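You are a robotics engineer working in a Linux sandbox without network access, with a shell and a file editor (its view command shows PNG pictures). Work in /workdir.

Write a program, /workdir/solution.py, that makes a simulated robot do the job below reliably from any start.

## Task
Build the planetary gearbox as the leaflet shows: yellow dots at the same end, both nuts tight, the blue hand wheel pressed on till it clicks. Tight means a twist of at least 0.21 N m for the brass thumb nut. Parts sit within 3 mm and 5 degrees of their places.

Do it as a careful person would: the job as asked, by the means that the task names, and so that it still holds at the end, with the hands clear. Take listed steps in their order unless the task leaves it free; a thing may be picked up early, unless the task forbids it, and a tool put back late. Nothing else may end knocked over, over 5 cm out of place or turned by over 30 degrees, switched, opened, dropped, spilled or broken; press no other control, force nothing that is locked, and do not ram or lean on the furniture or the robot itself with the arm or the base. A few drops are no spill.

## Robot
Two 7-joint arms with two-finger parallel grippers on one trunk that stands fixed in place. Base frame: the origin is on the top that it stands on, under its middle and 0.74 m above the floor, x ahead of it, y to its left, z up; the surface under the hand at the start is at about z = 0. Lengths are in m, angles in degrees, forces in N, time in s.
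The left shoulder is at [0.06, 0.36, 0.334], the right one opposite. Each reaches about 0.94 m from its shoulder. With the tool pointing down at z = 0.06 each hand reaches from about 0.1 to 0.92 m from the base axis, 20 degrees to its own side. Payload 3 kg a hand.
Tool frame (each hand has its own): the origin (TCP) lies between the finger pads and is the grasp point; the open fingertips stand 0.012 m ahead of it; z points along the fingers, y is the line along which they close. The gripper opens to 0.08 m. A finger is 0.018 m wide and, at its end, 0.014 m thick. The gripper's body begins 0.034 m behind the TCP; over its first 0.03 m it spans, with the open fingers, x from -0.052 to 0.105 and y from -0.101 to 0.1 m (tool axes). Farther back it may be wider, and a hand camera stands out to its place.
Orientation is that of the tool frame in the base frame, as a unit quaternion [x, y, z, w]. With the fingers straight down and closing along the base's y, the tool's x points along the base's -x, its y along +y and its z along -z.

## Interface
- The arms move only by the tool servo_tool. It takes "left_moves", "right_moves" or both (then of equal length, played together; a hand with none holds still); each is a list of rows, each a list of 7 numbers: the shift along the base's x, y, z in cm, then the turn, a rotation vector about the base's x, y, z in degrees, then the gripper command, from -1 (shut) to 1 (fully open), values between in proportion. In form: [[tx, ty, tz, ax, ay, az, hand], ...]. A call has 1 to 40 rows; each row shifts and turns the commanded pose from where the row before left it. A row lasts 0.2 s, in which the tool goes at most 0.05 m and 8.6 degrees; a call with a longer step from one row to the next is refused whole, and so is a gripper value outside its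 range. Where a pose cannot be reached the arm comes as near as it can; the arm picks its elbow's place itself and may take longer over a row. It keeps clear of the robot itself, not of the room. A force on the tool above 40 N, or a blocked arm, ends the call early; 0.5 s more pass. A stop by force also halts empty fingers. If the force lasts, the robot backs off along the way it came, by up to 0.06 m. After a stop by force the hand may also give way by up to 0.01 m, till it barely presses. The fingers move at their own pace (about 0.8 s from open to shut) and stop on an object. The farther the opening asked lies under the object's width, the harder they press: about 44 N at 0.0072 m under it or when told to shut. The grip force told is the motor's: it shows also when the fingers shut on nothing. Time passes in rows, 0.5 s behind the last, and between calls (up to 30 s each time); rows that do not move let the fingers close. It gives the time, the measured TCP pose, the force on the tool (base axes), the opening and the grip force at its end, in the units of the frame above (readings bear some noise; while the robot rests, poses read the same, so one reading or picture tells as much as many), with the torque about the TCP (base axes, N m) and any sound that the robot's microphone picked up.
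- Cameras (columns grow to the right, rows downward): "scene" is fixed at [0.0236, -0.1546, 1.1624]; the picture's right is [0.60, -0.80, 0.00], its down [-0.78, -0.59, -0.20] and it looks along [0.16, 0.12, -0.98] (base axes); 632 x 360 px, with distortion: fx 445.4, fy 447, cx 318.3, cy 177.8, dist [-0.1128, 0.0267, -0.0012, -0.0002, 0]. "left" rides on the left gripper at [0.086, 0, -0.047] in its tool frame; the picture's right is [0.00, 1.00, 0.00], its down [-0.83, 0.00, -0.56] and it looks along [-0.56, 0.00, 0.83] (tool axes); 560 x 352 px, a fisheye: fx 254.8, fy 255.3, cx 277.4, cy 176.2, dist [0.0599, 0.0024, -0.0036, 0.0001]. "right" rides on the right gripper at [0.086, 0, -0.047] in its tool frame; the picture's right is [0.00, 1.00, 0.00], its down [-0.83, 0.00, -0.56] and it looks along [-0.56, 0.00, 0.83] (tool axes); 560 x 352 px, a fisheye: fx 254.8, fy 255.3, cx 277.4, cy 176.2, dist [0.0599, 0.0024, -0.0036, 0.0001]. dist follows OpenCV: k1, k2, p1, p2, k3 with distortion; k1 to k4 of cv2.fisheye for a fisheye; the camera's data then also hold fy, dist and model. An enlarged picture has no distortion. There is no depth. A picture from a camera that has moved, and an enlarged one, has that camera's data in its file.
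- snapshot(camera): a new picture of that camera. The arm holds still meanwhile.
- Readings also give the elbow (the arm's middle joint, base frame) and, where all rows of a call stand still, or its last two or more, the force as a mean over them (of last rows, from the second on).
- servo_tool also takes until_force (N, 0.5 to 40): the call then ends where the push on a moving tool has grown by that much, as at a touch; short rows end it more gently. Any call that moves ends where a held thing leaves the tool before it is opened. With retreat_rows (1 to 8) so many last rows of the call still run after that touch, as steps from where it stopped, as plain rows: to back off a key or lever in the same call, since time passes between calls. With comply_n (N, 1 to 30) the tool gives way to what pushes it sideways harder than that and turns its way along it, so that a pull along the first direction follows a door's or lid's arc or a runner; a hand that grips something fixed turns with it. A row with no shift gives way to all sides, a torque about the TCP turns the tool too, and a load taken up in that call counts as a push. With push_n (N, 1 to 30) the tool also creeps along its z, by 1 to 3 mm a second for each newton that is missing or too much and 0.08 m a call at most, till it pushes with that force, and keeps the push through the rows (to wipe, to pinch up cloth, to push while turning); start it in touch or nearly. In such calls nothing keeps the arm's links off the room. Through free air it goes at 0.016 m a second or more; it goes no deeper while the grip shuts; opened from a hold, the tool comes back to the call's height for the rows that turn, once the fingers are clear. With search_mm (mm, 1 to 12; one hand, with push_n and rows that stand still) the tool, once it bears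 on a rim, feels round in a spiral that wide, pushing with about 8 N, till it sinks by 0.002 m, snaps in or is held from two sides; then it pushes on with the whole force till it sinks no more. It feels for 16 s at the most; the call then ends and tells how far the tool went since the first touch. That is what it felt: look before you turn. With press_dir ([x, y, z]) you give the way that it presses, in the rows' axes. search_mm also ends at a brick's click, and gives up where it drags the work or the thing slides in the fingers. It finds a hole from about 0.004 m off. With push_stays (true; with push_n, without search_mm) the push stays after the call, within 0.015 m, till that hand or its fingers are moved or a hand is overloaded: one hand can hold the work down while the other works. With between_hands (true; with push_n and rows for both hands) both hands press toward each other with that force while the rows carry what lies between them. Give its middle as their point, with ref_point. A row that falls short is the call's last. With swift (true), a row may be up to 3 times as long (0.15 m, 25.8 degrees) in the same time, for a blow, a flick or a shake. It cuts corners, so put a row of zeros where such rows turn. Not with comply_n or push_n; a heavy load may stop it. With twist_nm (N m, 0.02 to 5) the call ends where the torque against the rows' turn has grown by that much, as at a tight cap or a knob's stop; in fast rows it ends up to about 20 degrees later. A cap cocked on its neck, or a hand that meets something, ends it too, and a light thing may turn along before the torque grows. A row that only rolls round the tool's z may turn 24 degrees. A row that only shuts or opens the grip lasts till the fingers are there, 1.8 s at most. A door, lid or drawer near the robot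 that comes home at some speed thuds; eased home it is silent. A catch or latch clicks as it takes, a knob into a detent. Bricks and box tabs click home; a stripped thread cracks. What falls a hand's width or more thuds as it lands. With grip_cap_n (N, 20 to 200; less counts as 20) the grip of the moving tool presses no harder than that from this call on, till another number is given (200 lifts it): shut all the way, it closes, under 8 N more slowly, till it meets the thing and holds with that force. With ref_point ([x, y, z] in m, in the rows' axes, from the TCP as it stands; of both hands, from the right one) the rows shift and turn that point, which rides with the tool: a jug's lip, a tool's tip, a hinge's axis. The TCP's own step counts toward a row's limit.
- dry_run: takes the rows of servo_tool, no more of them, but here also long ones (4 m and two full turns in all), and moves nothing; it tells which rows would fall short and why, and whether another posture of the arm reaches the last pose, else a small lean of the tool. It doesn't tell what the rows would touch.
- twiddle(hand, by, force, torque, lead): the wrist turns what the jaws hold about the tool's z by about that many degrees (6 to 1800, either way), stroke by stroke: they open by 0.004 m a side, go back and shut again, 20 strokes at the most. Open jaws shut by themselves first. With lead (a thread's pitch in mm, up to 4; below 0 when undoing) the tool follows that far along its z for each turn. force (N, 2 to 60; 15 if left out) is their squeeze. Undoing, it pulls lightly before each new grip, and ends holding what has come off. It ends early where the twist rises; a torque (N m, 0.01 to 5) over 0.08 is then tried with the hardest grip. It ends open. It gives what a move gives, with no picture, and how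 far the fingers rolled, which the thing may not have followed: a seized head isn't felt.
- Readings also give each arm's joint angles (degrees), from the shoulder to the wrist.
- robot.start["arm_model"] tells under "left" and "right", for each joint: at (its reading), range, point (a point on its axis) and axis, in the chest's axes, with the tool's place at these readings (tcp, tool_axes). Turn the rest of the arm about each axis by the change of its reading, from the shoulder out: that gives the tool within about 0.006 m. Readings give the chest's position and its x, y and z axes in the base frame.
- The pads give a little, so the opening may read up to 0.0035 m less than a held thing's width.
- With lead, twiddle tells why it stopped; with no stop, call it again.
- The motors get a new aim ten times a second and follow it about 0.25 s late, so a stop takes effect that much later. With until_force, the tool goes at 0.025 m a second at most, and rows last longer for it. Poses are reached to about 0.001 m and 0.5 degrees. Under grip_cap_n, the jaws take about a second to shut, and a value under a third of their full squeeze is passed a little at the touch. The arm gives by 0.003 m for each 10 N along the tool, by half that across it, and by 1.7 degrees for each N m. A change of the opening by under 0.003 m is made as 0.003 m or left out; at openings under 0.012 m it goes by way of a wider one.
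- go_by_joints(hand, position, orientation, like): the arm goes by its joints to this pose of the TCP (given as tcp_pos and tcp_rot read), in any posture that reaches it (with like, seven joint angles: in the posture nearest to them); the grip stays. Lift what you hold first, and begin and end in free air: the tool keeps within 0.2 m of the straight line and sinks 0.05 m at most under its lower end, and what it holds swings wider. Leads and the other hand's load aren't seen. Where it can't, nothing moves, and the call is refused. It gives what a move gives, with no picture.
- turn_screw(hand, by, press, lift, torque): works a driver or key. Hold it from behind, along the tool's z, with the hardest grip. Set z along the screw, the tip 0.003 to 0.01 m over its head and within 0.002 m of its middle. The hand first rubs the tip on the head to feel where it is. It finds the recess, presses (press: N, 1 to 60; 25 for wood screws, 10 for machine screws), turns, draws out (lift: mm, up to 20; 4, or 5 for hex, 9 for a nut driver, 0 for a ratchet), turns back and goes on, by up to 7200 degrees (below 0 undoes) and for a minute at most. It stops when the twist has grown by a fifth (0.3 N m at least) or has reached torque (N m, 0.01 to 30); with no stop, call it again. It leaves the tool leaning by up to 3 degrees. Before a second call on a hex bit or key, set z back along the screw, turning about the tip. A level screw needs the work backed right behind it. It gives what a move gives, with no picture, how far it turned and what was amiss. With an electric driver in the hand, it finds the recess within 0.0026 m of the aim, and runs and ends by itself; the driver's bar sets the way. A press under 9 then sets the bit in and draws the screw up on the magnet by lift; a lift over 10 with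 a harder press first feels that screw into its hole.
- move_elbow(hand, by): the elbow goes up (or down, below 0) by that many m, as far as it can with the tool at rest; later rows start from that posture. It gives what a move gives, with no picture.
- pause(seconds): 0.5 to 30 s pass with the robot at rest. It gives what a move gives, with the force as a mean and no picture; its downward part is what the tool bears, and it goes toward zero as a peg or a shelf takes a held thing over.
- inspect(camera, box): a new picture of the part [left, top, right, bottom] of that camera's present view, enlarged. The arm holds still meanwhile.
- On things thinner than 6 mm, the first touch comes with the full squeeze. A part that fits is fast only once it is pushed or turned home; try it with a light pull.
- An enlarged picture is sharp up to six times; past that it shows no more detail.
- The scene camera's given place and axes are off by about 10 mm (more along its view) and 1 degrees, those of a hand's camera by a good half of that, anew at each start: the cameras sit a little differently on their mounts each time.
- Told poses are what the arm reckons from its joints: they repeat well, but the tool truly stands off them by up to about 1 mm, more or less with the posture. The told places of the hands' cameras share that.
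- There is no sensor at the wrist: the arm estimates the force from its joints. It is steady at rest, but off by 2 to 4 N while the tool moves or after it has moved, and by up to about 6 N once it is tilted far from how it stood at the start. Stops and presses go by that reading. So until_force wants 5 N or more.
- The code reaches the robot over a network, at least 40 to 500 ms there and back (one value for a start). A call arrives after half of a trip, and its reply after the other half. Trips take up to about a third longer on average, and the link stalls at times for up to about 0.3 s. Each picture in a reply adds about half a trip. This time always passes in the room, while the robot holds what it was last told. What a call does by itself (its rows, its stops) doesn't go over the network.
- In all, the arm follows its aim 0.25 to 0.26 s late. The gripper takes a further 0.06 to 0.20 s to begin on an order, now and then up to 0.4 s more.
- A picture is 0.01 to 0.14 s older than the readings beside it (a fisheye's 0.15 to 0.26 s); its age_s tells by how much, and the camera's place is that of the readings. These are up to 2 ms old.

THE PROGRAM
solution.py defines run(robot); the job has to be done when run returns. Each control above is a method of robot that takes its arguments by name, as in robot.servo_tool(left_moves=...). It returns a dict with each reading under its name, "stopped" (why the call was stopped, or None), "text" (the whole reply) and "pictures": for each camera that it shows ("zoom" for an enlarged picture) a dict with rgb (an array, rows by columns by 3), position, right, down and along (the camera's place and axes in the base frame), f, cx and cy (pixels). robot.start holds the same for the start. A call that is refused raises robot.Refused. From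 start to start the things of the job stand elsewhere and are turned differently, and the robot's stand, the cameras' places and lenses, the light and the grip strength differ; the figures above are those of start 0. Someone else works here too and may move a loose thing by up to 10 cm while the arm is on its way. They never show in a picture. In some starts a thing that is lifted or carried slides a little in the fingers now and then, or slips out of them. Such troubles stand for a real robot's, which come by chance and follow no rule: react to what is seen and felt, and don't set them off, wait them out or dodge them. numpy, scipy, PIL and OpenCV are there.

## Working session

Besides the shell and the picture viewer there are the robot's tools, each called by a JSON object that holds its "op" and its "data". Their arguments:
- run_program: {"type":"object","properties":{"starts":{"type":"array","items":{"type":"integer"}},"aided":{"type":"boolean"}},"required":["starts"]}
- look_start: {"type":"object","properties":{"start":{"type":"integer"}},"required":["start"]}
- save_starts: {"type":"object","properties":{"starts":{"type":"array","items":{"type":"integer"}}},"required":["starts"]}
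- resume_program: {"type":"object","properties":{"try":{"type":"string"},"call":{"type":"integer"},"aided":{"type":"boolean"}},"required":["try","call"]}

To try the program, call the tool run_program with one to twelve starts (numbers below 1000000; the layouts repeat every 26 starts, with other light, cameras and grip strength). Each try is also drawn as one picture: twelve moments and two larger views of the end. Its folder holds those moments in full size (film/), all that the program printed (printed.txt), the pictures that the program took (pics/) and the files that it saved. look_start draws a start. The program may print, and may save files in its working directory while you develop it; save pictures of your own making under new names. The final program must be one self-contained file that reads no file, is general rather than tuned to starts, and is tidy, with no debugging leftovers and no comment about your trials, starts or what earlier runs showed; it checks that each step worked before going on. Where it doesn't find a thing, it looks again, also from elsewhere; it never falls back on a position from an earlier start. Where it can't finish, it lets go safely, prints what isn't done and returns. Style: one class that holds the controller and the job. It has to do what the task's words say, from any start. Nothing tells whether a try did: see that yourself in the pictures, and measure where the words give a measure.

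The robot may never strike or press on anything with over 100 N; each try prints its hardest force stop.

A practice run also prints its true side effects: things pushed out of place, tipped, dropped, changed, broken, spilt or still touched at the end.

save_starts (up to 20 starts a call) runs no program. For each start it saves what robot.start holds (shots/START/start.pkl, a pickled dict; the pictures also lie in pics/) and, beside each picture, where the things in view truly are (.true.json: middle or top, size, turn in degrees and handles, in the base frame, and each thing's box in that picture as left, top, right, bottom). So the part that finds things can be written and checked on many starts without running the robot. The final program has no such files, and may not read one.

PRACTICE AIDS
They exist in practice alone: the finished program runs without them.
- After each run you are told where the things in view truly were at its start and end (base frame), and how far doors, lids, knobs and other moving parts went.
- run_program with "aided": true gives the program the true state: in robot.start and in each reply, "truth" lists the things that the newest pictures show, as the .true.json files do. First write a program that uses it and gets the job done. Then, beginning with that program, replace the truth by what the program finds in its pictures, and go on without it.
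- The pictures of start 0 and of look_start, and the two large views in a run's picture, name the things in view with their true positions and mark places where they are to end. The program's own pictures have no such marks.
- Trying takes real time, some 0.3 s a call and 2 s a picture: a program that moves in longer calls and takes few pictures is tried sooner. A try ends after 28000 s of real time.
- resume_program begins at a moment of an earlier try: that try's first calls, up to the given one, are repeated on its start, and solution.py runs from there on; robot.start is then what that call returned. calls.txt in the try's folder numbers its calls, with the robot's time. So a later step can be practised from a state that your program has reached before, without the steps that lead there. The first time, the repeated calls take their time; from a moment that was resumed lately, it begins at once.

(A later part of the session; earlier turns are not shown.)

```bash
cd /workdir; cat src/a_head.py src/b_motion.py
```

```text
"""Builds the planetary gearbox of the leaflet with two arms and their hand cameras.

Parts are found by fitting their edges to enlarged pictures. Before each part goes
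on, the same camera measures both the part in the fingers and the base under it.
Lengths are in m and angles in degrees, but the shapes of the parts are in mm.
"""
from types import SimpleNamespace

import cv2
import numpy as np
from scipy import ndimage
from scipy.optimize import least_squares
from scipy.spatial.distance import cdist
from scipy.spatial.transform import Rotation

MM = 0.001
HANDS = ('left', 'right')


# ---------------------------------------------------------------- geometry

def turn(axis, degrees):
    """Rotation matrices about a base axis."""
    a = np.radians(np.asarray(degrees, float))
    i, j = {'x': (1, 2), 'y': (2, 0), 'z': (0, 1)}[axis]
    m = np.tile(np.eye(3), a.shape + (1, 1))
    m[..., i, i] = m[..., j, j] = np.cos(a)
    m[..., j, i] = np.sin(a)
    m[..., i, j] = -np.sin(a)
    return m


def frame(position=(0, 0, 0), rotation=np.eye(3)):
    """Poses as 4 x 4 matrices."""
    shape = np.broadcast_shapes(np.shape(position)[:-1], np.shape(rotation)[:-2])
    pose = np.tile(np.eye(4), shape + (1, 1))
    pose[..., :3, :3], pose[..., :3, 3] = rotation, position
    return pose


def upright(position, yaw=0.0):
    return frame(position, turn('z', yaw))


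def on_table(pose):
    return upright(pose[:3, 3] * [1, 1, 0], yaw_of(pose))


def pointing_down(position, yaw=0.0, lean=0.0):
    """Tool poses; at yaw 0 the camera looks along +x, and lean turns it downward."""
    return frame(position, turn('z', yaw) @ turn('y', 180.0 + np.asarray(lean)))


def shifted(pose, by):
    return frame(pose[..., :3, 3] + by, pose[..., :3, :3])


def swung(pose, degrees, about=np.zeros(3)):
    """Poses turned about the upright through a point on their own axes."""
    return frame(carry(pose, about[None])[0], turn('z', degrees) @ pose[:3, :3]) @ frame(-about)


def raised(pose, by):
    return shifted(pose, [0, 0, by])


def nudged(pose, step):
    """A pose shifted along its own axes and turned about them (radians)."""
    return pose @ frame(step[:3], Rotation.from_rotvec(step[3:]).as_matrix())


def difference(a, b):
    """The step for nudged() that leads from pose a to pose b."""
    d = inverse(a) @ b
    return np.r_[d[:3, 3], Rotation.from_matrix(d[:3, :3]).as_rotvec()]


def inverse(pose):
    return np.linalg.inv(pose)


def transposed(m):
    return np.swapaxes(m, -1, -2)


def carry(pose, points):
    return points @ transposed(pose[..., :3, :3]) + pose[..., None, :3, 3]


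def yaw_of(pose):
    return np.degrees(np.arctan2(-pose[..., 0, 1], pose[..., 1, 1]))


def length(v):
    return np.linalg.norm(v, axis=-1)


def unit(v):
    return v / (length(v)[..., None] + 1e-12)


def heading(degrees):
    a = np.radians(degrees)
    return np.stack([np.cos(a), np.sin(a), 0 * a], -1)


def apart(a, b):
    """Level distance between two poses."""
    return length(a[..., :2, 3] - b[..., :2, 3])


def lattice(*axes):
    return np.stack(np.meshgrid(*axes, indexing='ij'), -1).reshape(-1, len(axes)).astype(float)


# ---------------------------------------------------------------- the parts

ALWAYS, NEAR, FAR = 0, 1, -1  # on which side of a part an edge shows


def circle(radius, z, at=(0, 0), side=ALWAYS, span=(0, 360), count=40):
    """Edge samples: point, tangent and side."""
    a = span[0] + (np.arange(count) + 0.5) / count * (span[1] - span[0])
    return np.c_[(heading(a) * radius + [*at, z]) * MM, heading(a + 90), np.full(count, side)]


def line(a, b, z, side=ALWAYS, count=12):
    a, b = np.array([*a, z]) * MM, np.array([*b, z]) * MM
    points = a + (np.arange(count)[:, None] + 0.5) / count * (b - a)
    return np.c_[points, np.tile([*unit(b - a), side], (count, 1))]


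def shape(edges, columns, **more):
    """A part: its edges, and the upright columns (x, y, radius, foot, top) that fill it."""
    columns = np.array(columns, float) * MM
    return SimpleNamespace(edges=np.concatenate(edges), columns=columns, height=columns[:, 4].max(),
                           radius=(length(columns[:, :2]) + columns[:, 2]).max(), **more)


POSTS = ((70, 0), (-62, 0))
PINS = [tuple(27 * heading(a)[:2]) for a in (0, 120, 240)]
PLATE = ((89.8, -54.8), (89.8, 54.8), (-89.8, 54.8), (-89.8, -54.8))
BRIDGE_EDGES = [circle(4.5, 8, (53, 0), count=20),
                circle(11.4, 7.8, POSTS[0], FAR, (-110, 110), 16), circle(11.4, 7.8, POSTS[1], FAR, (70, 290), 16),
                circle(11.4, 0.3, POSTS[0], NEAR, (-110, 110), 16), circle(11.4, 0.3, POSTS[1], NEAR, (70, 290), 16),
                *[line(a, b, z, side) for z, side in ((7.8, FAR), (0.3, NEAR)) for a, b in (
                    ((34, -9.9), (62, -9.9)), ((62, 9.9), (34, 9.9)),
                    ((-54, -9.9), (-34, -9.9)), ((-34, 9.9), (-54, 9.9)))],
                *[circle(4.2, 7, post, count=12) for post in POSTS]]
BRIDGE_COLUMNS = [(x, 0, 11.4, 0, 8) for x in (-62, -51, -40, -29, 29, 39, 49, 60, 70)]
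RING_EDGES = [circle(48.3, 9.7, count=80), circle(48.3, 0.5, side=NEAR, count=80), circle(44.2, 10, count=80)]
RING_COLUMNS = [(0, 0, 48.5, 20, 24.3)]

# Redness, blueness and brightness against the table: the usual values, and how far they may stray.
TINTS = {
    'yellow': ((0.09, -0.32, -0.1), (0.08, 0.14, 0.9)),
    'brass': ((0.15, -0.3, -0.2), (0.12, 0.14, 1.3)),
    'orange': ((0.32, -0.15, -0.2), (0.15, 0.11, 0.9)),
    'red': ((0.52, -0.03, -0.6), (0.25, 0.1, 0.9)),
    'green': ((-0.28, -0.25, -0.7), (0.18, 0.16, 1.0)),
    'blue': ((-0.22, 0.18, -0.1), (0.13, 0.12, 1.0)),
    'white': ((0, 0, 0.2), (0.05, 0.07, 0.65)),
    'grey': ((0, 0.02, -0.35), (0.06, 0.08, 0.6)),
    'steel': ((0, 0, 0.2), (0.05, 0.1, 1.2)),
    'black': ((0, 0, -1.4), (0.08, 0.12, 0.9)),
}

# mark: height, then circles (x, y, radius) by which a part is spotted on the table.
# tints: radii of rings round the mark, and their colours.
# grip: width between the pads, and height of the TCP over the part's foot.
PARTS = {
    'base': shape(
        [circle(6.1, 14, (74.5, -36), count=32), circle(4, 43.6, count=20),
         *[circle(4, 30.6, pin, count=20) for pin in PINS], *[circle(3.0, 98.8, post, count=16) for post in POSTS],
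         *[line(PLATE[i - 1], PLATE[i], z, side, 30) for i in range(4) for z, side in ((12.8, FAR), (3.6, NEAR))]],
        [(0, 0, 4, 0, 45), *[(*pin, 4, 0, 32) for pin in PINS], *[(*post, 4, 0, 99) for post in POSTS],
         *[(x, y, 12, 0, 12) for x, y in lattice(np.linspace(-79, 79, 9), np.linspace(-44, 44, 5))]],
        mark=(14, (74.5, -36), (6.1,)), tints=((3, 'yellow'), (11, 'black')), count=1),
    'sun gear': shape(
        [circle(7.1, 19), circle(4.5, 18.8), circle(7.4, 10, side=NEAR), circle(9.5, 9.8)],
        [(0, 0, 7.4, 0, 19), (0, 0, 13.5, 0, 8)],
        mark=(19, (0, 0), (7.3, 4.4)), tints=((5.9, 'yellow'),), count=1, grip=(14.8, 23.5)),
    'planet gear': shape(
        [circle(8.7, 19), circle(4.6, 18.9), circle(9, 10, side=NEAR), circle(12.3, 10)],
        [(0, 0, 9, 0, 19), (0, 0, 16.5, 0, 8)],
        mark=(19, (0, 0), (8.8, 4.4)), tints=((6.6, 'orange'),), count=6, grip=(18, 23.5)),
    'lower ring gear': shape(
        [*RING_EDGES, circle(9.5, 43.3), circle(2.8, 63.8, count=12)],
        [*RING_COLUMNS, (0, 0, 13.5, 34, 41), (0, 0, 4, 43, 64)],
        mark=(10, (0, 0), (48.3,)), tints=((46.2, 'white'),), count=1, grip=(8, 57.5)),
    'spacer sleeve': shape(
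        [circle(8.8, 25), circle(5.5, 25.4), circle(4.3, 24.2), circle(8.8, 0.4, side=NEAR)],
        [(0, 0, 8.8, 0, 25.4)],
        mark=(25, (0, 0), (8.8, 4.8)), tints=((7.1, 'steel'),), count=4, grip=(17.6, 28)),
    'pin bridge': shape(
        [*BRIDGE_EDGES, circle(14, 8), *[circle(4, 25.2, pin, count=12) for pin in PINS],
         *[circle(32, z, side=side, span=(a, a + 130), count=24)
           for a in (25, 205) for z, side in ((7.8, FAR), (0.3, NEAR))]],
        [*BRIDGE_COLUMNS, (0, 0, 32, 0, 8), *[(*pin, 4, 0, 26) for pin in PINS]],
        mark=(8, (53, 0), (4.5,)), tints=((2, 'yellow'), (7.5, 'grey')), count=1, grip=(64, 14)),
    'upper ring gear': shape(
        [*RING_EDGES, circle(6.2, 53.3), circle(12.5, 24.3)],
        [*RING_COLUMNS, (0, 0, 7.5, 24, 53.3)],
        mark=(10, (0, 0), (48.3,)), tints=((46.2, 'green'),), count=1, grip=(15, 47)),
    'bearing bridge': shape(
        [*BRIDGE_EDGES, circle(17.6, 7.5), circle(10.4, 2.7),
         *[circle(23.7, z, side=side, span=(a, a + 120), count=24)
           for a in (30, 210) for z, side in ((7.8, FAR), (0.3, NEAR))]],
        [*BRIDGE_COLUMNS, (0, 0, 23.7, 0, 2.5)],
        mark=(8, (53, 0), (4.5,)), tints=((2, 'yellow'), (7.5, 'red')), count=1, grip=(47.4, 14)),
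    'ball bearing': shape(
        [circle(17.3, 10.8), circle(14.5, 11), circle(10.5, 11), circle(7.7, 10.8), circle(17.5, 0.4, side=NEAR)],
        [(0, 0, 17.5, 0, 11)],
        mark=(11, (0, 0), (17.3, 14.5, 10.5, 7.7)), tints=((16, 'steel'),), count=1, grip=(35, 18)),
    'thumb nut': shape(
        [circle(12.9, 15), circle(4.3, 15), circle(13.7, 5.3, side=NEAR)],
        [(0, 0, 14, 5, 15)],
        mark=(15, (0, 0), (13.4, 4.3)), tints=((9, 'brass'),), count=2, grip=(28, 17)),
    'hand wheel': shape(
        [circle(19.2, 19, side=FAR, count=60), circle(19.3, 18, side=NEAR), circle(19.5, 0.5, side=NEAR, count=60)],
        [(0, 0, 20, 0, 19.5)],
        mark=(19, (0, 0), (19.4,)), tints=((12, 'blue'),), count=1, grip=(39, 17)),
}

# The leaflet's steps: the part, its places on the base, the height of its foot when it is home and
# when it first meets what it goes onto, and how far it may be left to slide where the hand has no room.
STEPS = [SimpleNamespace(kind=kind, seat=upright(np.array([*place, home]) * MM),
                         entry=(entry - home) * MM, slide=slide * MM)
         for kind, places, home, entry, slide in (
             ('sun gear', [(0, 0)], 14, 45, 12),
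             ('planet gear', PINS, 14, 32, 0),
             ('lower ring gear', [(0, 0)], 14, 32, 0),
             ('spacer sleeve', POSTS, 14, 99, 32),
             ('pin bridge', [(0, 0)], 39.1, 99, 0),
             ('planet gear', PINS, 47.1, 66, 0),
             ('upper ring gear', [(0, 0)], 47.1, 66, 0),
             ('spacer sleeve', POSTS, 47.1, 99, 4),
             ('bearing bridge', [(0, 0)], 72.2, 101, 0),
             ('ball bearing', [(0, 0)], 74.9, 101, 0),
             ('thumb nut', POSTS, 79.9, 99, 0),
             ('hand wheel', [(0, 0)], 86.6, 101, 0))
         for place in places]
OVER_TABLE, OVER_POSTS = 0.08, 0.125  # heights of a part's foot from which it is lowered
PITCH, THREAD = 1.25 * MM, 8 * MM  # of the posts' thread: its pitch, and how far a nut runs down it
FREE_END = {'thumb nut': THREAD + 2.5 * MM, 'hand wheel': 10 * MM}  # heights at which these stop sliding
GIVE = 0.3 * MM  # how far the arm gives for each N
TIGHT = 0.22  # N m
TOOTH = {'planet gear': 360 / 15, 'lower ring gear': 360 / 42, 'upper ring gear': 360 / 42}
LEANS = (0, 15, -15, 30, -30, 45, 55)  # of the tool, in the order in which they are tried
DETOUR = 6.0  # what it costs to set a part down on its way, against the strain of awkward grips


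# ---------------------------------------------------------------- the robot

JOINT_AXES = 'zyzyzyz'
CAMERA_TURN = np.array([[0, -0.8273, -0.5617], [1, 0, 0], [0, -0.5617, 0.8273]])
PARKED = np.array([0, -40, 0, 100, 0, 80, -30.0])

# Balls that cover an arm: link (7 is the tool), centre in that link's frame, radius.
ARM_BALLS = np.array([
    *[(0, 0, y, 0, 0.06) for y in (-0.075, 0, 0.075)], (1, 0, 0, 0.11, 0.062), (1, 0, 0, 0.17, 0.06),
    (1, 0, 0, 0.23, 0.06), (2, 0.03, 0, -0.03, 0.06), *[(3, 0, y, 0, 0.056) for y in (-0.06, 0, 0.06)],
    (3, -0.06, 0, 0.06, 0.06), (3, -0.0825, 0, 0.12, 0.06), (4, 0, 0, -0.19, 0.06),
    *[(4, 0, y, z, r) for s in (-1, 1)
      for y, z, r in ((0.05 * s, -0.15, 0.04), (0.075 * s, -0.08, 0.035), (0.08 * s, 0, 0.05))],
    (5, 0, 0, 0, 0.055), (5, -0.088, 0, -0.01, 0.046), (5, -0.088, 0, 0.04, 0.046),
    (7, 0, 0, -0.125, 0.046), (7, 0, 0, -0.09, 0.036),
    *[(7, 0, y, z, 0.032) for y in (-0.072, -0.04, 0.04, 0.072) for z in (-0.085, -0.125)]])
ARM_LINKS = ARM_BALLS[:, 0].astype(int)

# Points on the gripper's body, its side box and its camera, and on one finger with the jaws shut.
BODY_POINTS = MM * np.concatenate([
    lattice(np.linspace(-16, 16, 5), np.linspace(-98, 98, 25), [-35]),
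    lattice([-21, 21], np.linspace(-101, 101, 26), [-44, -60]),
    lattice([-10, 0, 10], [-102, 102], [-44, -60]),
    lattice([-52, -44, -36, -28], [-16, -8, 0, 8, 16], [-46]), lattice([-52], [-16, 0, 16], [-62, -82]),
    [(x, y, z) for y in (-13, -4, 4, 13)
     for x, z in ((69, -62), (76, -57), (84, -52), (91, -47), (105, -57), (105, -68), (84, -82))],
    [(x, 0, -95 + x / 2.4) for x in range(30, 70, 7)]])
FINGER_POINTS = MM * np.concatenate([
    lattice(np.linspace(-9, 9, 5), np.linspace(0, 14, 4), [12]), lattice([-9, 0, 9], [0, 7, 14], [-5]),
    lattice([-10, 0, 10], [20], [-16]), lattice([-10, 0, 10], [12, 26], [-27])])

# Balls that cover the mast, and the foot of an arm (from the ground under its shoulder).
MAST_BALLS = np.array([(0, 0, 0.01, 0.055), (0, 0, 0.04, 0.053), (-0.05, 0, 0.95, 0.13),
                       *[(x, y, 0.105, 0.018) for x in np.linspace(-0.07, 0.058, 7) for y in (-0.015, 0.015)],
                       *[(-0.02 * z, 0, z, 0.026) for z in np.arange(0.13, 0.85, 0.03)]])
FOOT_BALLS = np.array([(0, 0, 0, 0.075), (0, 0, 0.04, 0.068), *[(0, 0, z, 0.059) for z in (0.08, 0.12, 0.16, 0.2, 0.24, 0.28)],
                       *[(x, y, 0.02, 0.055) for x in (-0.05, -0.1) for y in (-0.04, 0.04)], (-0.06, 0, 0.08, 0.06)])

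# The map of the table top: corner, cell size and number of cells along x and y.
MAP_CORNER, MAP_CELL, MAP_SHAPE = np.array([0.0, -1.0]), 0.0025, (296, 680)
MAP_POINTS = lattice(*[MAP_CORNER[i] + MAP_CELL * np.arange(MAP_SHAPE[i]) for i in (0, 1)], [0]).reshape(*MAP_SHAPE, 3)
MAP_X, MAP_Y = MAP_POINTS[..., 0], MAP_POINTS[..., 1]
MAP_MIDDLE = (np.abs(MAP_X - 0.27) < 0.17) & (np.abs(MAP_Y + 0.08) < 0.36)


# Where each hand first looks at the table.
SURVEY = {'left': [(0.17, 0.3), (0.46, 0.3), (0.46, 0.03), (0.17, 0.03)],
          'right': [(0.17, -0.24), (0.46, -0.24), (0.46, -0.5), (0.15, -0.52), (0.42, -0.74)]}


Stuck = RuntimeError


class GearboxBuilder:
    """The controller of both arms, and the job."""

    def __init__(self, robot):
        self.robot = robot
        self.now = robot.start
        self.random = np.random.default_rng(0)
        self.arms = {hand: self.arm_of(hand) for hand in HANDS}
        self.loose = []      # parts seen on the table
        self.fitted = []     # (kind, pose on the base) of what is built
        self.base = None
        self.seen, self.bare = np.zeros((2, *MAP_SHAPE), bool)
        self.clutter = None  # distances to whatever is neither table nor a part
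        self.views = []      # the wide views of the table
        self.last_seen = []  # where a part went missing
< truncated lines 321-400 >
...ates(self, hand, joints):
        """How the tool shifts and turns (0.3 m to the radian) with each joint, for rows of joint angles."""
        poses = self.link_poses(hand, joints)
        axes = np.stack([poses[:, i, :3, 'xyz'.index(name)] for i, name in enumerate(JOINT_AXES)], 1)
        return np.concatenate([np.cross(axes, poses[:, 7:, :3, 3] - poses[:, :7, :3, 3]), 0.3 * axes], 2)

    def agility(self, hand, joints):
        """How far postures are from one in which the tool cannot move some way."""
        rates = self.rates(hand, joints)
        return np.sqrt(np.abs(np.linalg.eigvalsh(transposed(rates) @ rates)[:, 0]))

    def follow(self, hand, joints, pose):
        """The posture near another that reaches a pose close by; the last joint takes what it can."""
        ease = np.array([1, 1, 1, 1, 1, 1, 10]) * self.arms[hand].signs
        for _ in range(3):
            tool = self.link_poses(hand, joints)[0, 7]
            miss = np.r_[(pose - tool)[:3, 3], 0.3 * tool[:3, :3] @ difference(tool, pose)[3:]]
            joints = joints + np.abs(ease) * np.degrees(np.linalg.pinv(self.rates(hand, joints)[0].T * ease) @ miss)
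        return joints

    def usable(self, hand, joints):
        """Which postures are sound and unlike those that were refused."""
        joints = np.atleast_2d(joints)
        good = (joints[:, 5] < 140) & (joints[:, 3] > 32) & (self.agility(hand, joints) > 0.05)
        for side, bad in self.refused:
            good &= (side != hand) | (length(joints - bad) > 25)
        return good

    # ------------------------------------------------------------ clearance

    @staticmethod
    def other(hand):
        return HANDS[1 - HANDS.index(hand)]

    @staticmethod
    def hand_points(opening):
        finger = FINGER_POINTS + [0, opening / 2, 0]
        return np.concatenate([BODY_POINTS, finger, finger * [1, -1, 1]])

    @staticmethod
    def columns_of(kind, pose):
        """The columns of a part that stands at a pose."""
        columns = PARTS[kind].columns
        feet = carry(pose, columns[:, [0, 1, 3]])
        return np.c_[feet[:, :2], columns[:, 2], feet[:, 2], feet[:, 2] + columns[:, 4] - columns[:, 3]]

    def columns(self, without=None):
        """The columns of all known parts."""
        things = [(part.kind, part.pose) for part in self.loose if part is not without]
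        if self.base is not None:
            things += [('base', self.base)] + [(kind, self.base @ seat) for kind, seat in self.fitted]
        return np.concatenate([np.empty((0, 5))] + [self.columns_of(*thing) for thing in things])

    def ball_centres(self, poses):
        links = poses[:, ARM_LINKS]
        return np.einsum('nkij,kj->nki', links[..., :3, :3], ARM_BALLS[:, 1:4]) + links[..., :3, 3]

    def robot_balls(self, hand, other_joints=None):
        """Balls that cover what this hand's arm must keep off: mast, feet and the other arm."""
        other = self.other(hand)
        poses = self.link_poses(other, self.joints(other) if other_joints is None else other_joints)
        gripper = carry(poses[0, 7], np.array([[0, -0.06, -0.03], [0, 0, -0.03], [0, 0.06, -0.03], [0.07, 0, -0.06]]))
        feet = [FOOT_BALLS + [*self.arms[side].shoulder[:2], 0, 0] for side in HANDS]
        return np.concatenate([MAST_BALLS, np.c_[self.ball_centres(poses)[0], ARM_BALLS[:, 4]],
                               np.c_[gripper, np.full(4, 0.055)], *feet])

    @staticmethod
    def ball_gap(points, radii, balls):
        """Least gap between balls and each row of points."""
        flat = points.reshape(-1, 3)
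        reach = balls[:, 3:] + np.max(radii) + 0.06
        balls = balls[((balls[:, :3] > flat.min(0) - reach) & (balls[:, :3] < flat.max(0) + reach)).all(1)]
        if not len(balls):
            return np.full(len(points), 0.06)
        return ((cdist(flat, balls[:, :3]) - balls[:, 3]).min(1).reshape(points.shape[:2]) - radii).min(1)

    @staticmethod
    def column_gap(points, radii, columns):
        """Least gap between columns, taken as reaching down to the table, and each row of points."""
        flat = points.reshape(-1, 3)
        reach = np.max(radii) + 0.06
        low, high = flat.min(0) - reach, flat.max(0) + reach
        columns = columns[((columns[:, :2] + columns[:, 2:3] > low[:2]) & (columns[:, :2] - columns[:, 2:3] < high[:2])).all(1)
                          & (columns[:, 4] > low[2])]
        if not len(columns):
            return np.full(len(points), 0.06)
        beside, above = cdist(flat[:, :2], columns[:, :2]) - columns[:, 2], flat[:, 2:] - columns[:, 4]
        gap = np.where((beside > 0) & (above > 0), np.hypot(beside, above), np.maximum(beside, above))
        return (gap.min(1).reshape(points.shape[:2]) - radii).min(1)

    def robot_gap(self, hand, points, radii, other_joints=None):
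        """Least gap between each row of points and the rest of the robot, less the room that it keeps round itself."""
        balls = self.robot_balls(hand, other_joints)
        balls[len(MAST_BALLS):, 3] += 0.01
        feet = np.array([[*arm.shoulder[:2], 0.098, 0, 0.155] for arm in self.arms.values()])
        return np.minimum(self.ball_gap(points, radii, balls), self.column_gap(points, radii, feet))

    def room_gap(self, points, radii):
        """Least gap between the walls or the clutter on the table and each row of points."""
        x, y, z = np.moveaxis(points, -1, 0)
        gap = np.minimum(np.minimum(self.wall_x - x, x + 0.45), y - self.wall_y)
        if self.clutter is None:
            near = np.minimum(z - 0.12, np.maximum((z - 1.3 * (x - 0.46)) / 1.64, z - 0.3))
        else:
            cells = (points.reshape(-1, 3) - [*MAP_CORNER, 0]).T / (2 * MAP_CELL)
            near = ndimage.map_coordinates(self.clutter, cells, order=1, mode='nearest').reshape(z.shape)
            near += np.maximum(np.maximum(z - 0.4, -x), 0)
        return (np.minimum(gap, near) - radii).min(1)

    def hand_gap(self, hand, poses, opening, columns, other_joints=None):
        """Gaps of the gripper at some poses: to the parts, and to the room and the robot."""
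        points = carry(poses, self.hand_points(opening))
        table = points[:, :len(BODY_POINTS), 2].min(1)
        robot = self.robot_gap(hand, points, 0, other_joints)
        return np.minimum(self.column_gap(points, 0, columns), table), np.minimum(self.room_gap(points, 0), robot)

    def arm_gap(self, hand, joints, other_joints=None):
        """Gap of the arm's links to the room, the parts and the rest of the robot."""
        centres, radii = self.ball_centres(self.link_poses(hand, joints)), ARM_BALLS[:, 4]
        moving, outer, inner = ARM_LINKS > 1, ARM_LINKS > 3, ARM_LINKS < 2
        own = length(centres[:, outer, None] - centres[:, None, inner]) - radii[outer, None] - radii[inner]
        return np.min([self.room_gap(centres[:, moving], radii[moving]), own.min((1, 2)) - 0.018,
                       self.robot_gap(hand, centres[:, moving], radii[moving], other_joints),
                       self.column_gap(centres[:, outer], radii[outer], self.columns()) + 0.02,
                       (centres[..., 2] - radii).min(1) - 0.02], 0)

    def travel_gap(self, hand, joints):
        """Gap of the whole arm and its load in free air."""
        arm = self.arms[hand]
        tools = self.link_poses(hand, joints)[:, 7]
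        points = self.hand_points(arm.opening)[::3]
        if arm.load:
            columns = PARTS[arm.load.kind].columns
            rim = columns[:, None, :3] * [1, 1, 0] + columns[:, None, 2:3] * heading(np.arange(0, 360, 30))
            points = np.r_[points, carry(arm.load.pose, rim.reshape(-1, 3))]
        points = carry(tools, points)
        return np.min([self.arm_gap(hand, joints), self.room_gap(points, 0), points[..., 2].min(1) - 0.05,
                       self.robot_gap(hand, points, 0),
                       self.column_gap(points, 0, self.columns())], 0)

    # ------------------------------------------------------------ planning

    def posture(self, hand, poses, other_joints=None):
        """The best (cost, joints) at the first pose from which the arm can follow the others, or None."""
        first = trail = cost = None
        for pose in poses:
            joints = self.solutions(hand, pose)
            joints = joints[self.usable(hand, joints)]
            if len(joints):
                gap = self.arm_gap(hand, joints, other_joints)
                joints, gap = joints[gap > 0.008], gap[gap > 0.008]
            if not len(joints):
                return None
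            strain = (np.clip(1 - self.limit_room(hand, joints) / 20, 0, 1) ** 2
                      + 2 * np.clip(1 - gap / 0.04, 0, 1) ** 2 + np.clip(1 - joints[:, 3] / 70, 0, 1)
                      + 3 * np.clip(1 - self.agility(hand, joints) / 0.1, 0, 1) ** 2 + 4 * (np.abs(joints[:, 4]) > 110))
            if first is None:
                first, trail = joints, joints
                cost = (strain + length(joints[:, [0, 2, 4]] * [0.3, 1, 1]) / 150
                        + length(joints - self.joints(hand)) / 500)
                continue
            steps = cdist(trail, joints)
            nearest, fits = steps.argmin(1), steps.min(1) < 40
            if not fits.any():
                return None
            first, trail, cost = first[fits], joints[nearest][fits], (cost + strain[nearest] / len(poses))[fits]
        return cost.min(), first[cost.argmin()]

    def way_is_free(self, hand, a, b):
        count = int(np.abs(b - a).max() / 2.5) + 3
        gap = self.travel_gap(hand, np.linspace(a, b, count))
        tips = self.link_poses(hand, np.linspace(a, b, count))[:, 7, :3, 3]
        straight = length(np.cross(tips - tips[0], unit(tips[-1] - tips[0]))).max() < 0.17
        wanted = np.minimum(0.02, np.minimum(gap[0] + 0.15 * length(tips - tips[0]),
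                                             gap[-1] + 0.15 * length(tips - tips[-1])) - 0.004)
        return (gap > wanted).all() and straight and tips[:, 2].min() > tips[[0, -1], 2].min() - 0.04

    def route(self, hand, goal, direct=True):
        """Postures that lead to the goal through free air, or None."""
        start = self.joints(hand)
        if direct and self.way_is_free(hand, start, goal):
            return [goal]
        from_start, to_goal = [[start]], [[goal]]
        for attempt in range(160):
            spread = min(attempt / 60, 1.0)
            ends = [side[self.random.integers(len(side))][-1] for side in (from_start, to_goal)]
            share = 0.5 + spread * self.random.uniform(-0.5, 0.5)
            via = ends[0] + share * (ends[1] - ends[0]) + spread * self.random.normal(0, 20, 7) * (attempt % 2)
            if not attempt % 2:
                tips = self.link_poses(hand, [*ends, via])[:, 7]
                place = tips[0, :3, 3] + share * (tips[1, :3, 3] - tips[0, :3, 3]) + spread * self.random.normal(0, 0.08, 3)
                place[2] = tips[:2, 2, 3].min() + 0.02 + 0.3 * spread * self.random.random()
                options = self.solutions(hand, frame(place, tips[2, :3, :3]))
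                if not len(options):
                    continue
                via = options[length(options - via).argmin()]
            if self.limit_room(hand, via) < 3 or not self.usable(hand, via)[0] or self.travel_gap(hand, via)[0] < 0.02:
                continue
            links = []
            for side in (from_start, to_goal):
                nearest = sorted(side, key=lambda way: length(way[-1] - via) + 60 * len(way))[:2]
                way = next((way for way in nearest if self.way_is_free(hand, way[-1], via)), None)
                if way:
                    links.append(way + [via])
                    side.append(links[-1])
            if len(links) == 2:
                return links[0][1:] + links[1][-2::-1]
        return None

    # ------------------------------------------------------------ moving

    def take_reply(self, hand, reply):
        """Keeps a move's readings, and tells why it was stopped, if it was."""
        self.now = reply
        if reply['stopped']:
            self.arms[hand].aim = self.tool(hand)
        return reply['stopped']

    def travel(self, hand, goal):
        """Takes the arm through free air to a posture, and tells whether it got there."""
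        for attempt in range(4):
            if np.abs(goal - self.joints(hand)).max() < 0.5:
                return True
            route = self.route(hand, goal, direct=attempt == 0)
            if route is None:
                break
            try:
                for joints in route:
                    pose = self.link_poses(hand, joints)[0, 7]
                    reply = self.robot.go_by_joints(
                        hand=hand, position=pose[:3, 3].tolist(), like=joints.tolist(),
                        orientation=Rotation.from_matrix(pose[:3, :3]).as_quat().tolist())
                    self.arms[hand].aim = pose
                    if self.take_reply(hand, reply):
                        self.refused += [(hand, joints), (hand, goal)]
                        return False
                return True
            except self.robot.Refused:
                self.refused.append((hand, joints))
        self.refused.append((hand, goal))
        return False

    def can_reach(self, hand, pose):
        """Asks the robot whether the tool can go straight to a pose from the present posture."""
        reply = self.robot.dry_run(**{hand + '_moves': self.rows(hand, pose, 0.1)})
        if 'fall short' in reply['text']:
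            self.refused.append((hand, self.joints(hand)))
        return 'fall short' not in reply['text']

    def rows(self, hand, pose, speed=0.15):
        """Rows that take the commanded pose straight to another."""
        arm = self.arms[hand]
        shift = pose[:3, 3] - arm.aim[:3, 3]
        twist = Rotation.from_matrix(pose[:3, :3] @ arm.aim[:3, :3].T).as_rotvec(degrees=True)
        count = int(np.clip(np.ceil(max(length(shift) / (0.2 * speed), length(twist) / 8)), 1, 36))
        return [[*(100 * shift / count).tolist(), *(twist / count).tolist(), arm.opening / 0.04 - 1]] * count

    def still(self, hand, count):
        return [[0] * 6 + [self.arms[hand].opening / 0.04 - 1]] * count

    def servo(self, hand, rows, **options):
        """Plays rows, and tells why they were stopped, if they were."""
        arm = self.arms[hand]
        for row in rows:
            arm.aim = frame(arm.aim[:3, 3] + np.array(row[:3]) / 100,
                            Rotation.from_rotvec(row[3:6], degrees=True).as_matrix() @ arm.aim[:3, :3])
        return self.take_reply(hand, self.robot.servo_tool(**{hand + '_moves': rows}, **options))

    def move(self, hand, pose, speed=0.15, rest=0, **options):
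        return self.servo(hand, self.rows(hand, pose, speed) + self.still(hand, rest), **options)

    def park(self, hand):
        return np.abs(self.joints(hand) - PARKED).max() < 8 or self.travel(hand, PARKED)
```

```bash
cd /workdir; sed -n 18,102p src/b_motion.py
```

```text
        self.views = []      # the wide views of the table
        self.last_seen = []  # where a part went missing
        self.refused = []    # (hand, posture) that did not work for the present step
        self.known_seats = {}
        self.regrips = 0     # how often the present step's part was gripped anew after it slid
        self.wall_x, self.wall_y = 0.70, -0.52

    def note(self, *words):
        pass

    # ------------------------------------------------------------ kinematics

    def arm_of(self, hand):
        """Link lengths, camera and state of one arm."""
        model = self.now['arm_model'][hand]
        points = np.array(model['point'] + [model['tcp']]) + self.now['chest position']
        axes, signs, links = np.eye(3), [], []
        for i, name in enumerate(JOINT_AXES):
            signs.append(np.sign(axes[:, 'xyz'.index(name)] @ model['axis'][i]))
            axes = axes @ turn(name, signs[i] * model['at'][i])
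            links.append(axes.T @ (points[i + 1] - points[i]))
        lens = self.now['pictures'][hand]
        offset = (lens['position'] - self.now[hand + '_tcp_pos']) @ self.camera_axes(lens) @ CAMERA_TURN.T
        return SimpleNamespace(
            shoulder=points[0], signs=np.array(signs), links=np.array(links), limits=np.array(model['range']),
            tool=axes.T @ np.array(model['tool_axes']).T, lens=lens, told_mount=frame(offset, CAMERA_TURN),
            mount=frame(offset, CAMERA_TURN), aim=self.tool(hand), opening=0.08, load=None, pivot=np.zeros(3))

    def tool(self, hand):
        return frame(self.now[hand + '_tcp_pos'], Rotation.from_quat(self.now[hand + '_tcp_rot']).as_matrix())

    def joints(self, hand):
        return np.array(self.now[hand + '_joint angles'])

    def link_poses(self, hand, joints):
        """Poses of the seven links and the tool, for rows of joint angles."""
        arm = self.arms[hand]
        angles = np.atleast_2d(joints) * arm.signs
        axes, point, poses = np.eye(3), arm.shoulder, []
        for i, name in enumerate(JOINT_AXES):
            axes = axes @ turn(name, angles[:, i])
            poses.append(frame(point, axes))
            point = point + axes @ arm.links[i]
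        return np.stack(poses + [frame(point, axes @ arm.tool)], 1)

    def solutions(self, hand, pose):
        """All postures that reach a tool pose, for a fine sweep of the last joint."""
        arm = self.arms[hand]
        upper, fore = arm.links[1] + arm.links[2], arm.links[3] + arm.links[4]
        roll = np.arange(*arm.limits[6], 2.0) * arm.signs[6]
        flange = pose[:3, :3] @ arm.tool.T
        wrist = flange @ turn('z', -roll)
        span = pose[:3, 3] - flange @ arm.links[6] - wrist @ arm.links[5] - arm.shoulder
        a, b = length(upper), length(fore)
        with np.errstate(invalid='ignore', divide='ignore'):
            elbow = np.degrees(np.arccos((length(span) ** 2 - a * a - b * b) / (2 * a * b))
                               + np.arctan2(upper[0], upper[2]) - np.arctan2(fore[0], fore[2]))
            bend = turn('y', elbow)
            own, span, pin = unit(upper + bend @ fore), unit(span), wrist[:, :, 1]
            along, slant = (bend[:, :, 2] * own).sum(1), (pin * span).sum(1)
            across = pin - slant[:, None] * span
            swing = np.arccos(-along * slant / (np.sqrt(1 - along ** 2) * length(across)))[:, None]
            own_side, across, found = unit(bend[:, :, 2] - along[:, None] * own), unit(across), []
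            for way in (1, -1):
                side = np.cos(swing) * across + way * np.sin(swing) * np.cross(span, across)
                top = (np.stack([span, side, np.cross(span, side)], 2)
                       @ np.stack([own, own_side, np.cross(own, own_side)], 1))
                rest = transposed(top @ bend) @ wrist
                for flip in (1, -1):
                    found.append(np.c_[np.degrees(np.c_[
                        np.arctan2(flip * top[:, 1, 2], flip * top[:, 0, 2]), flip * np.arccos(top[:, 2, 2]),
                        np.arctan2(flip * top[:, 2, 1], -flip * top[:, 2, 0]), np.radians(elbow),
                        np.arctan2(-rest[:, 0, 1], rest[:, 1, 1]), np.arctan2(-rest[:, 2, 0], rest[:, 2, 2])]), roll])
            middle = arm.limits.mean(1)
            joints = (np.concatenate(found) * arm.signs - middle + 180) % 360 - 180 + middle
            return joints[self.limit_room(hand, joints) > 1.5]

    def limit_room(self, hand, joints):
        limits = self.arms[hand].limits
        return np.minimum(joints - limits[:, 0], limits[:, 1] - joints).min(-1)

    def rates(self, hand, joints):
        """How the tool shifts and turns (0.3 m to the radian) with each joint, for rows of joint angles."""
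        poses = self.link_poses(hand, joints)
        axes = np.stack([poses[:, i, :3, 'xyz'.index(name)] for i, name in enumerate(JOINT_AXES)], 1)
```

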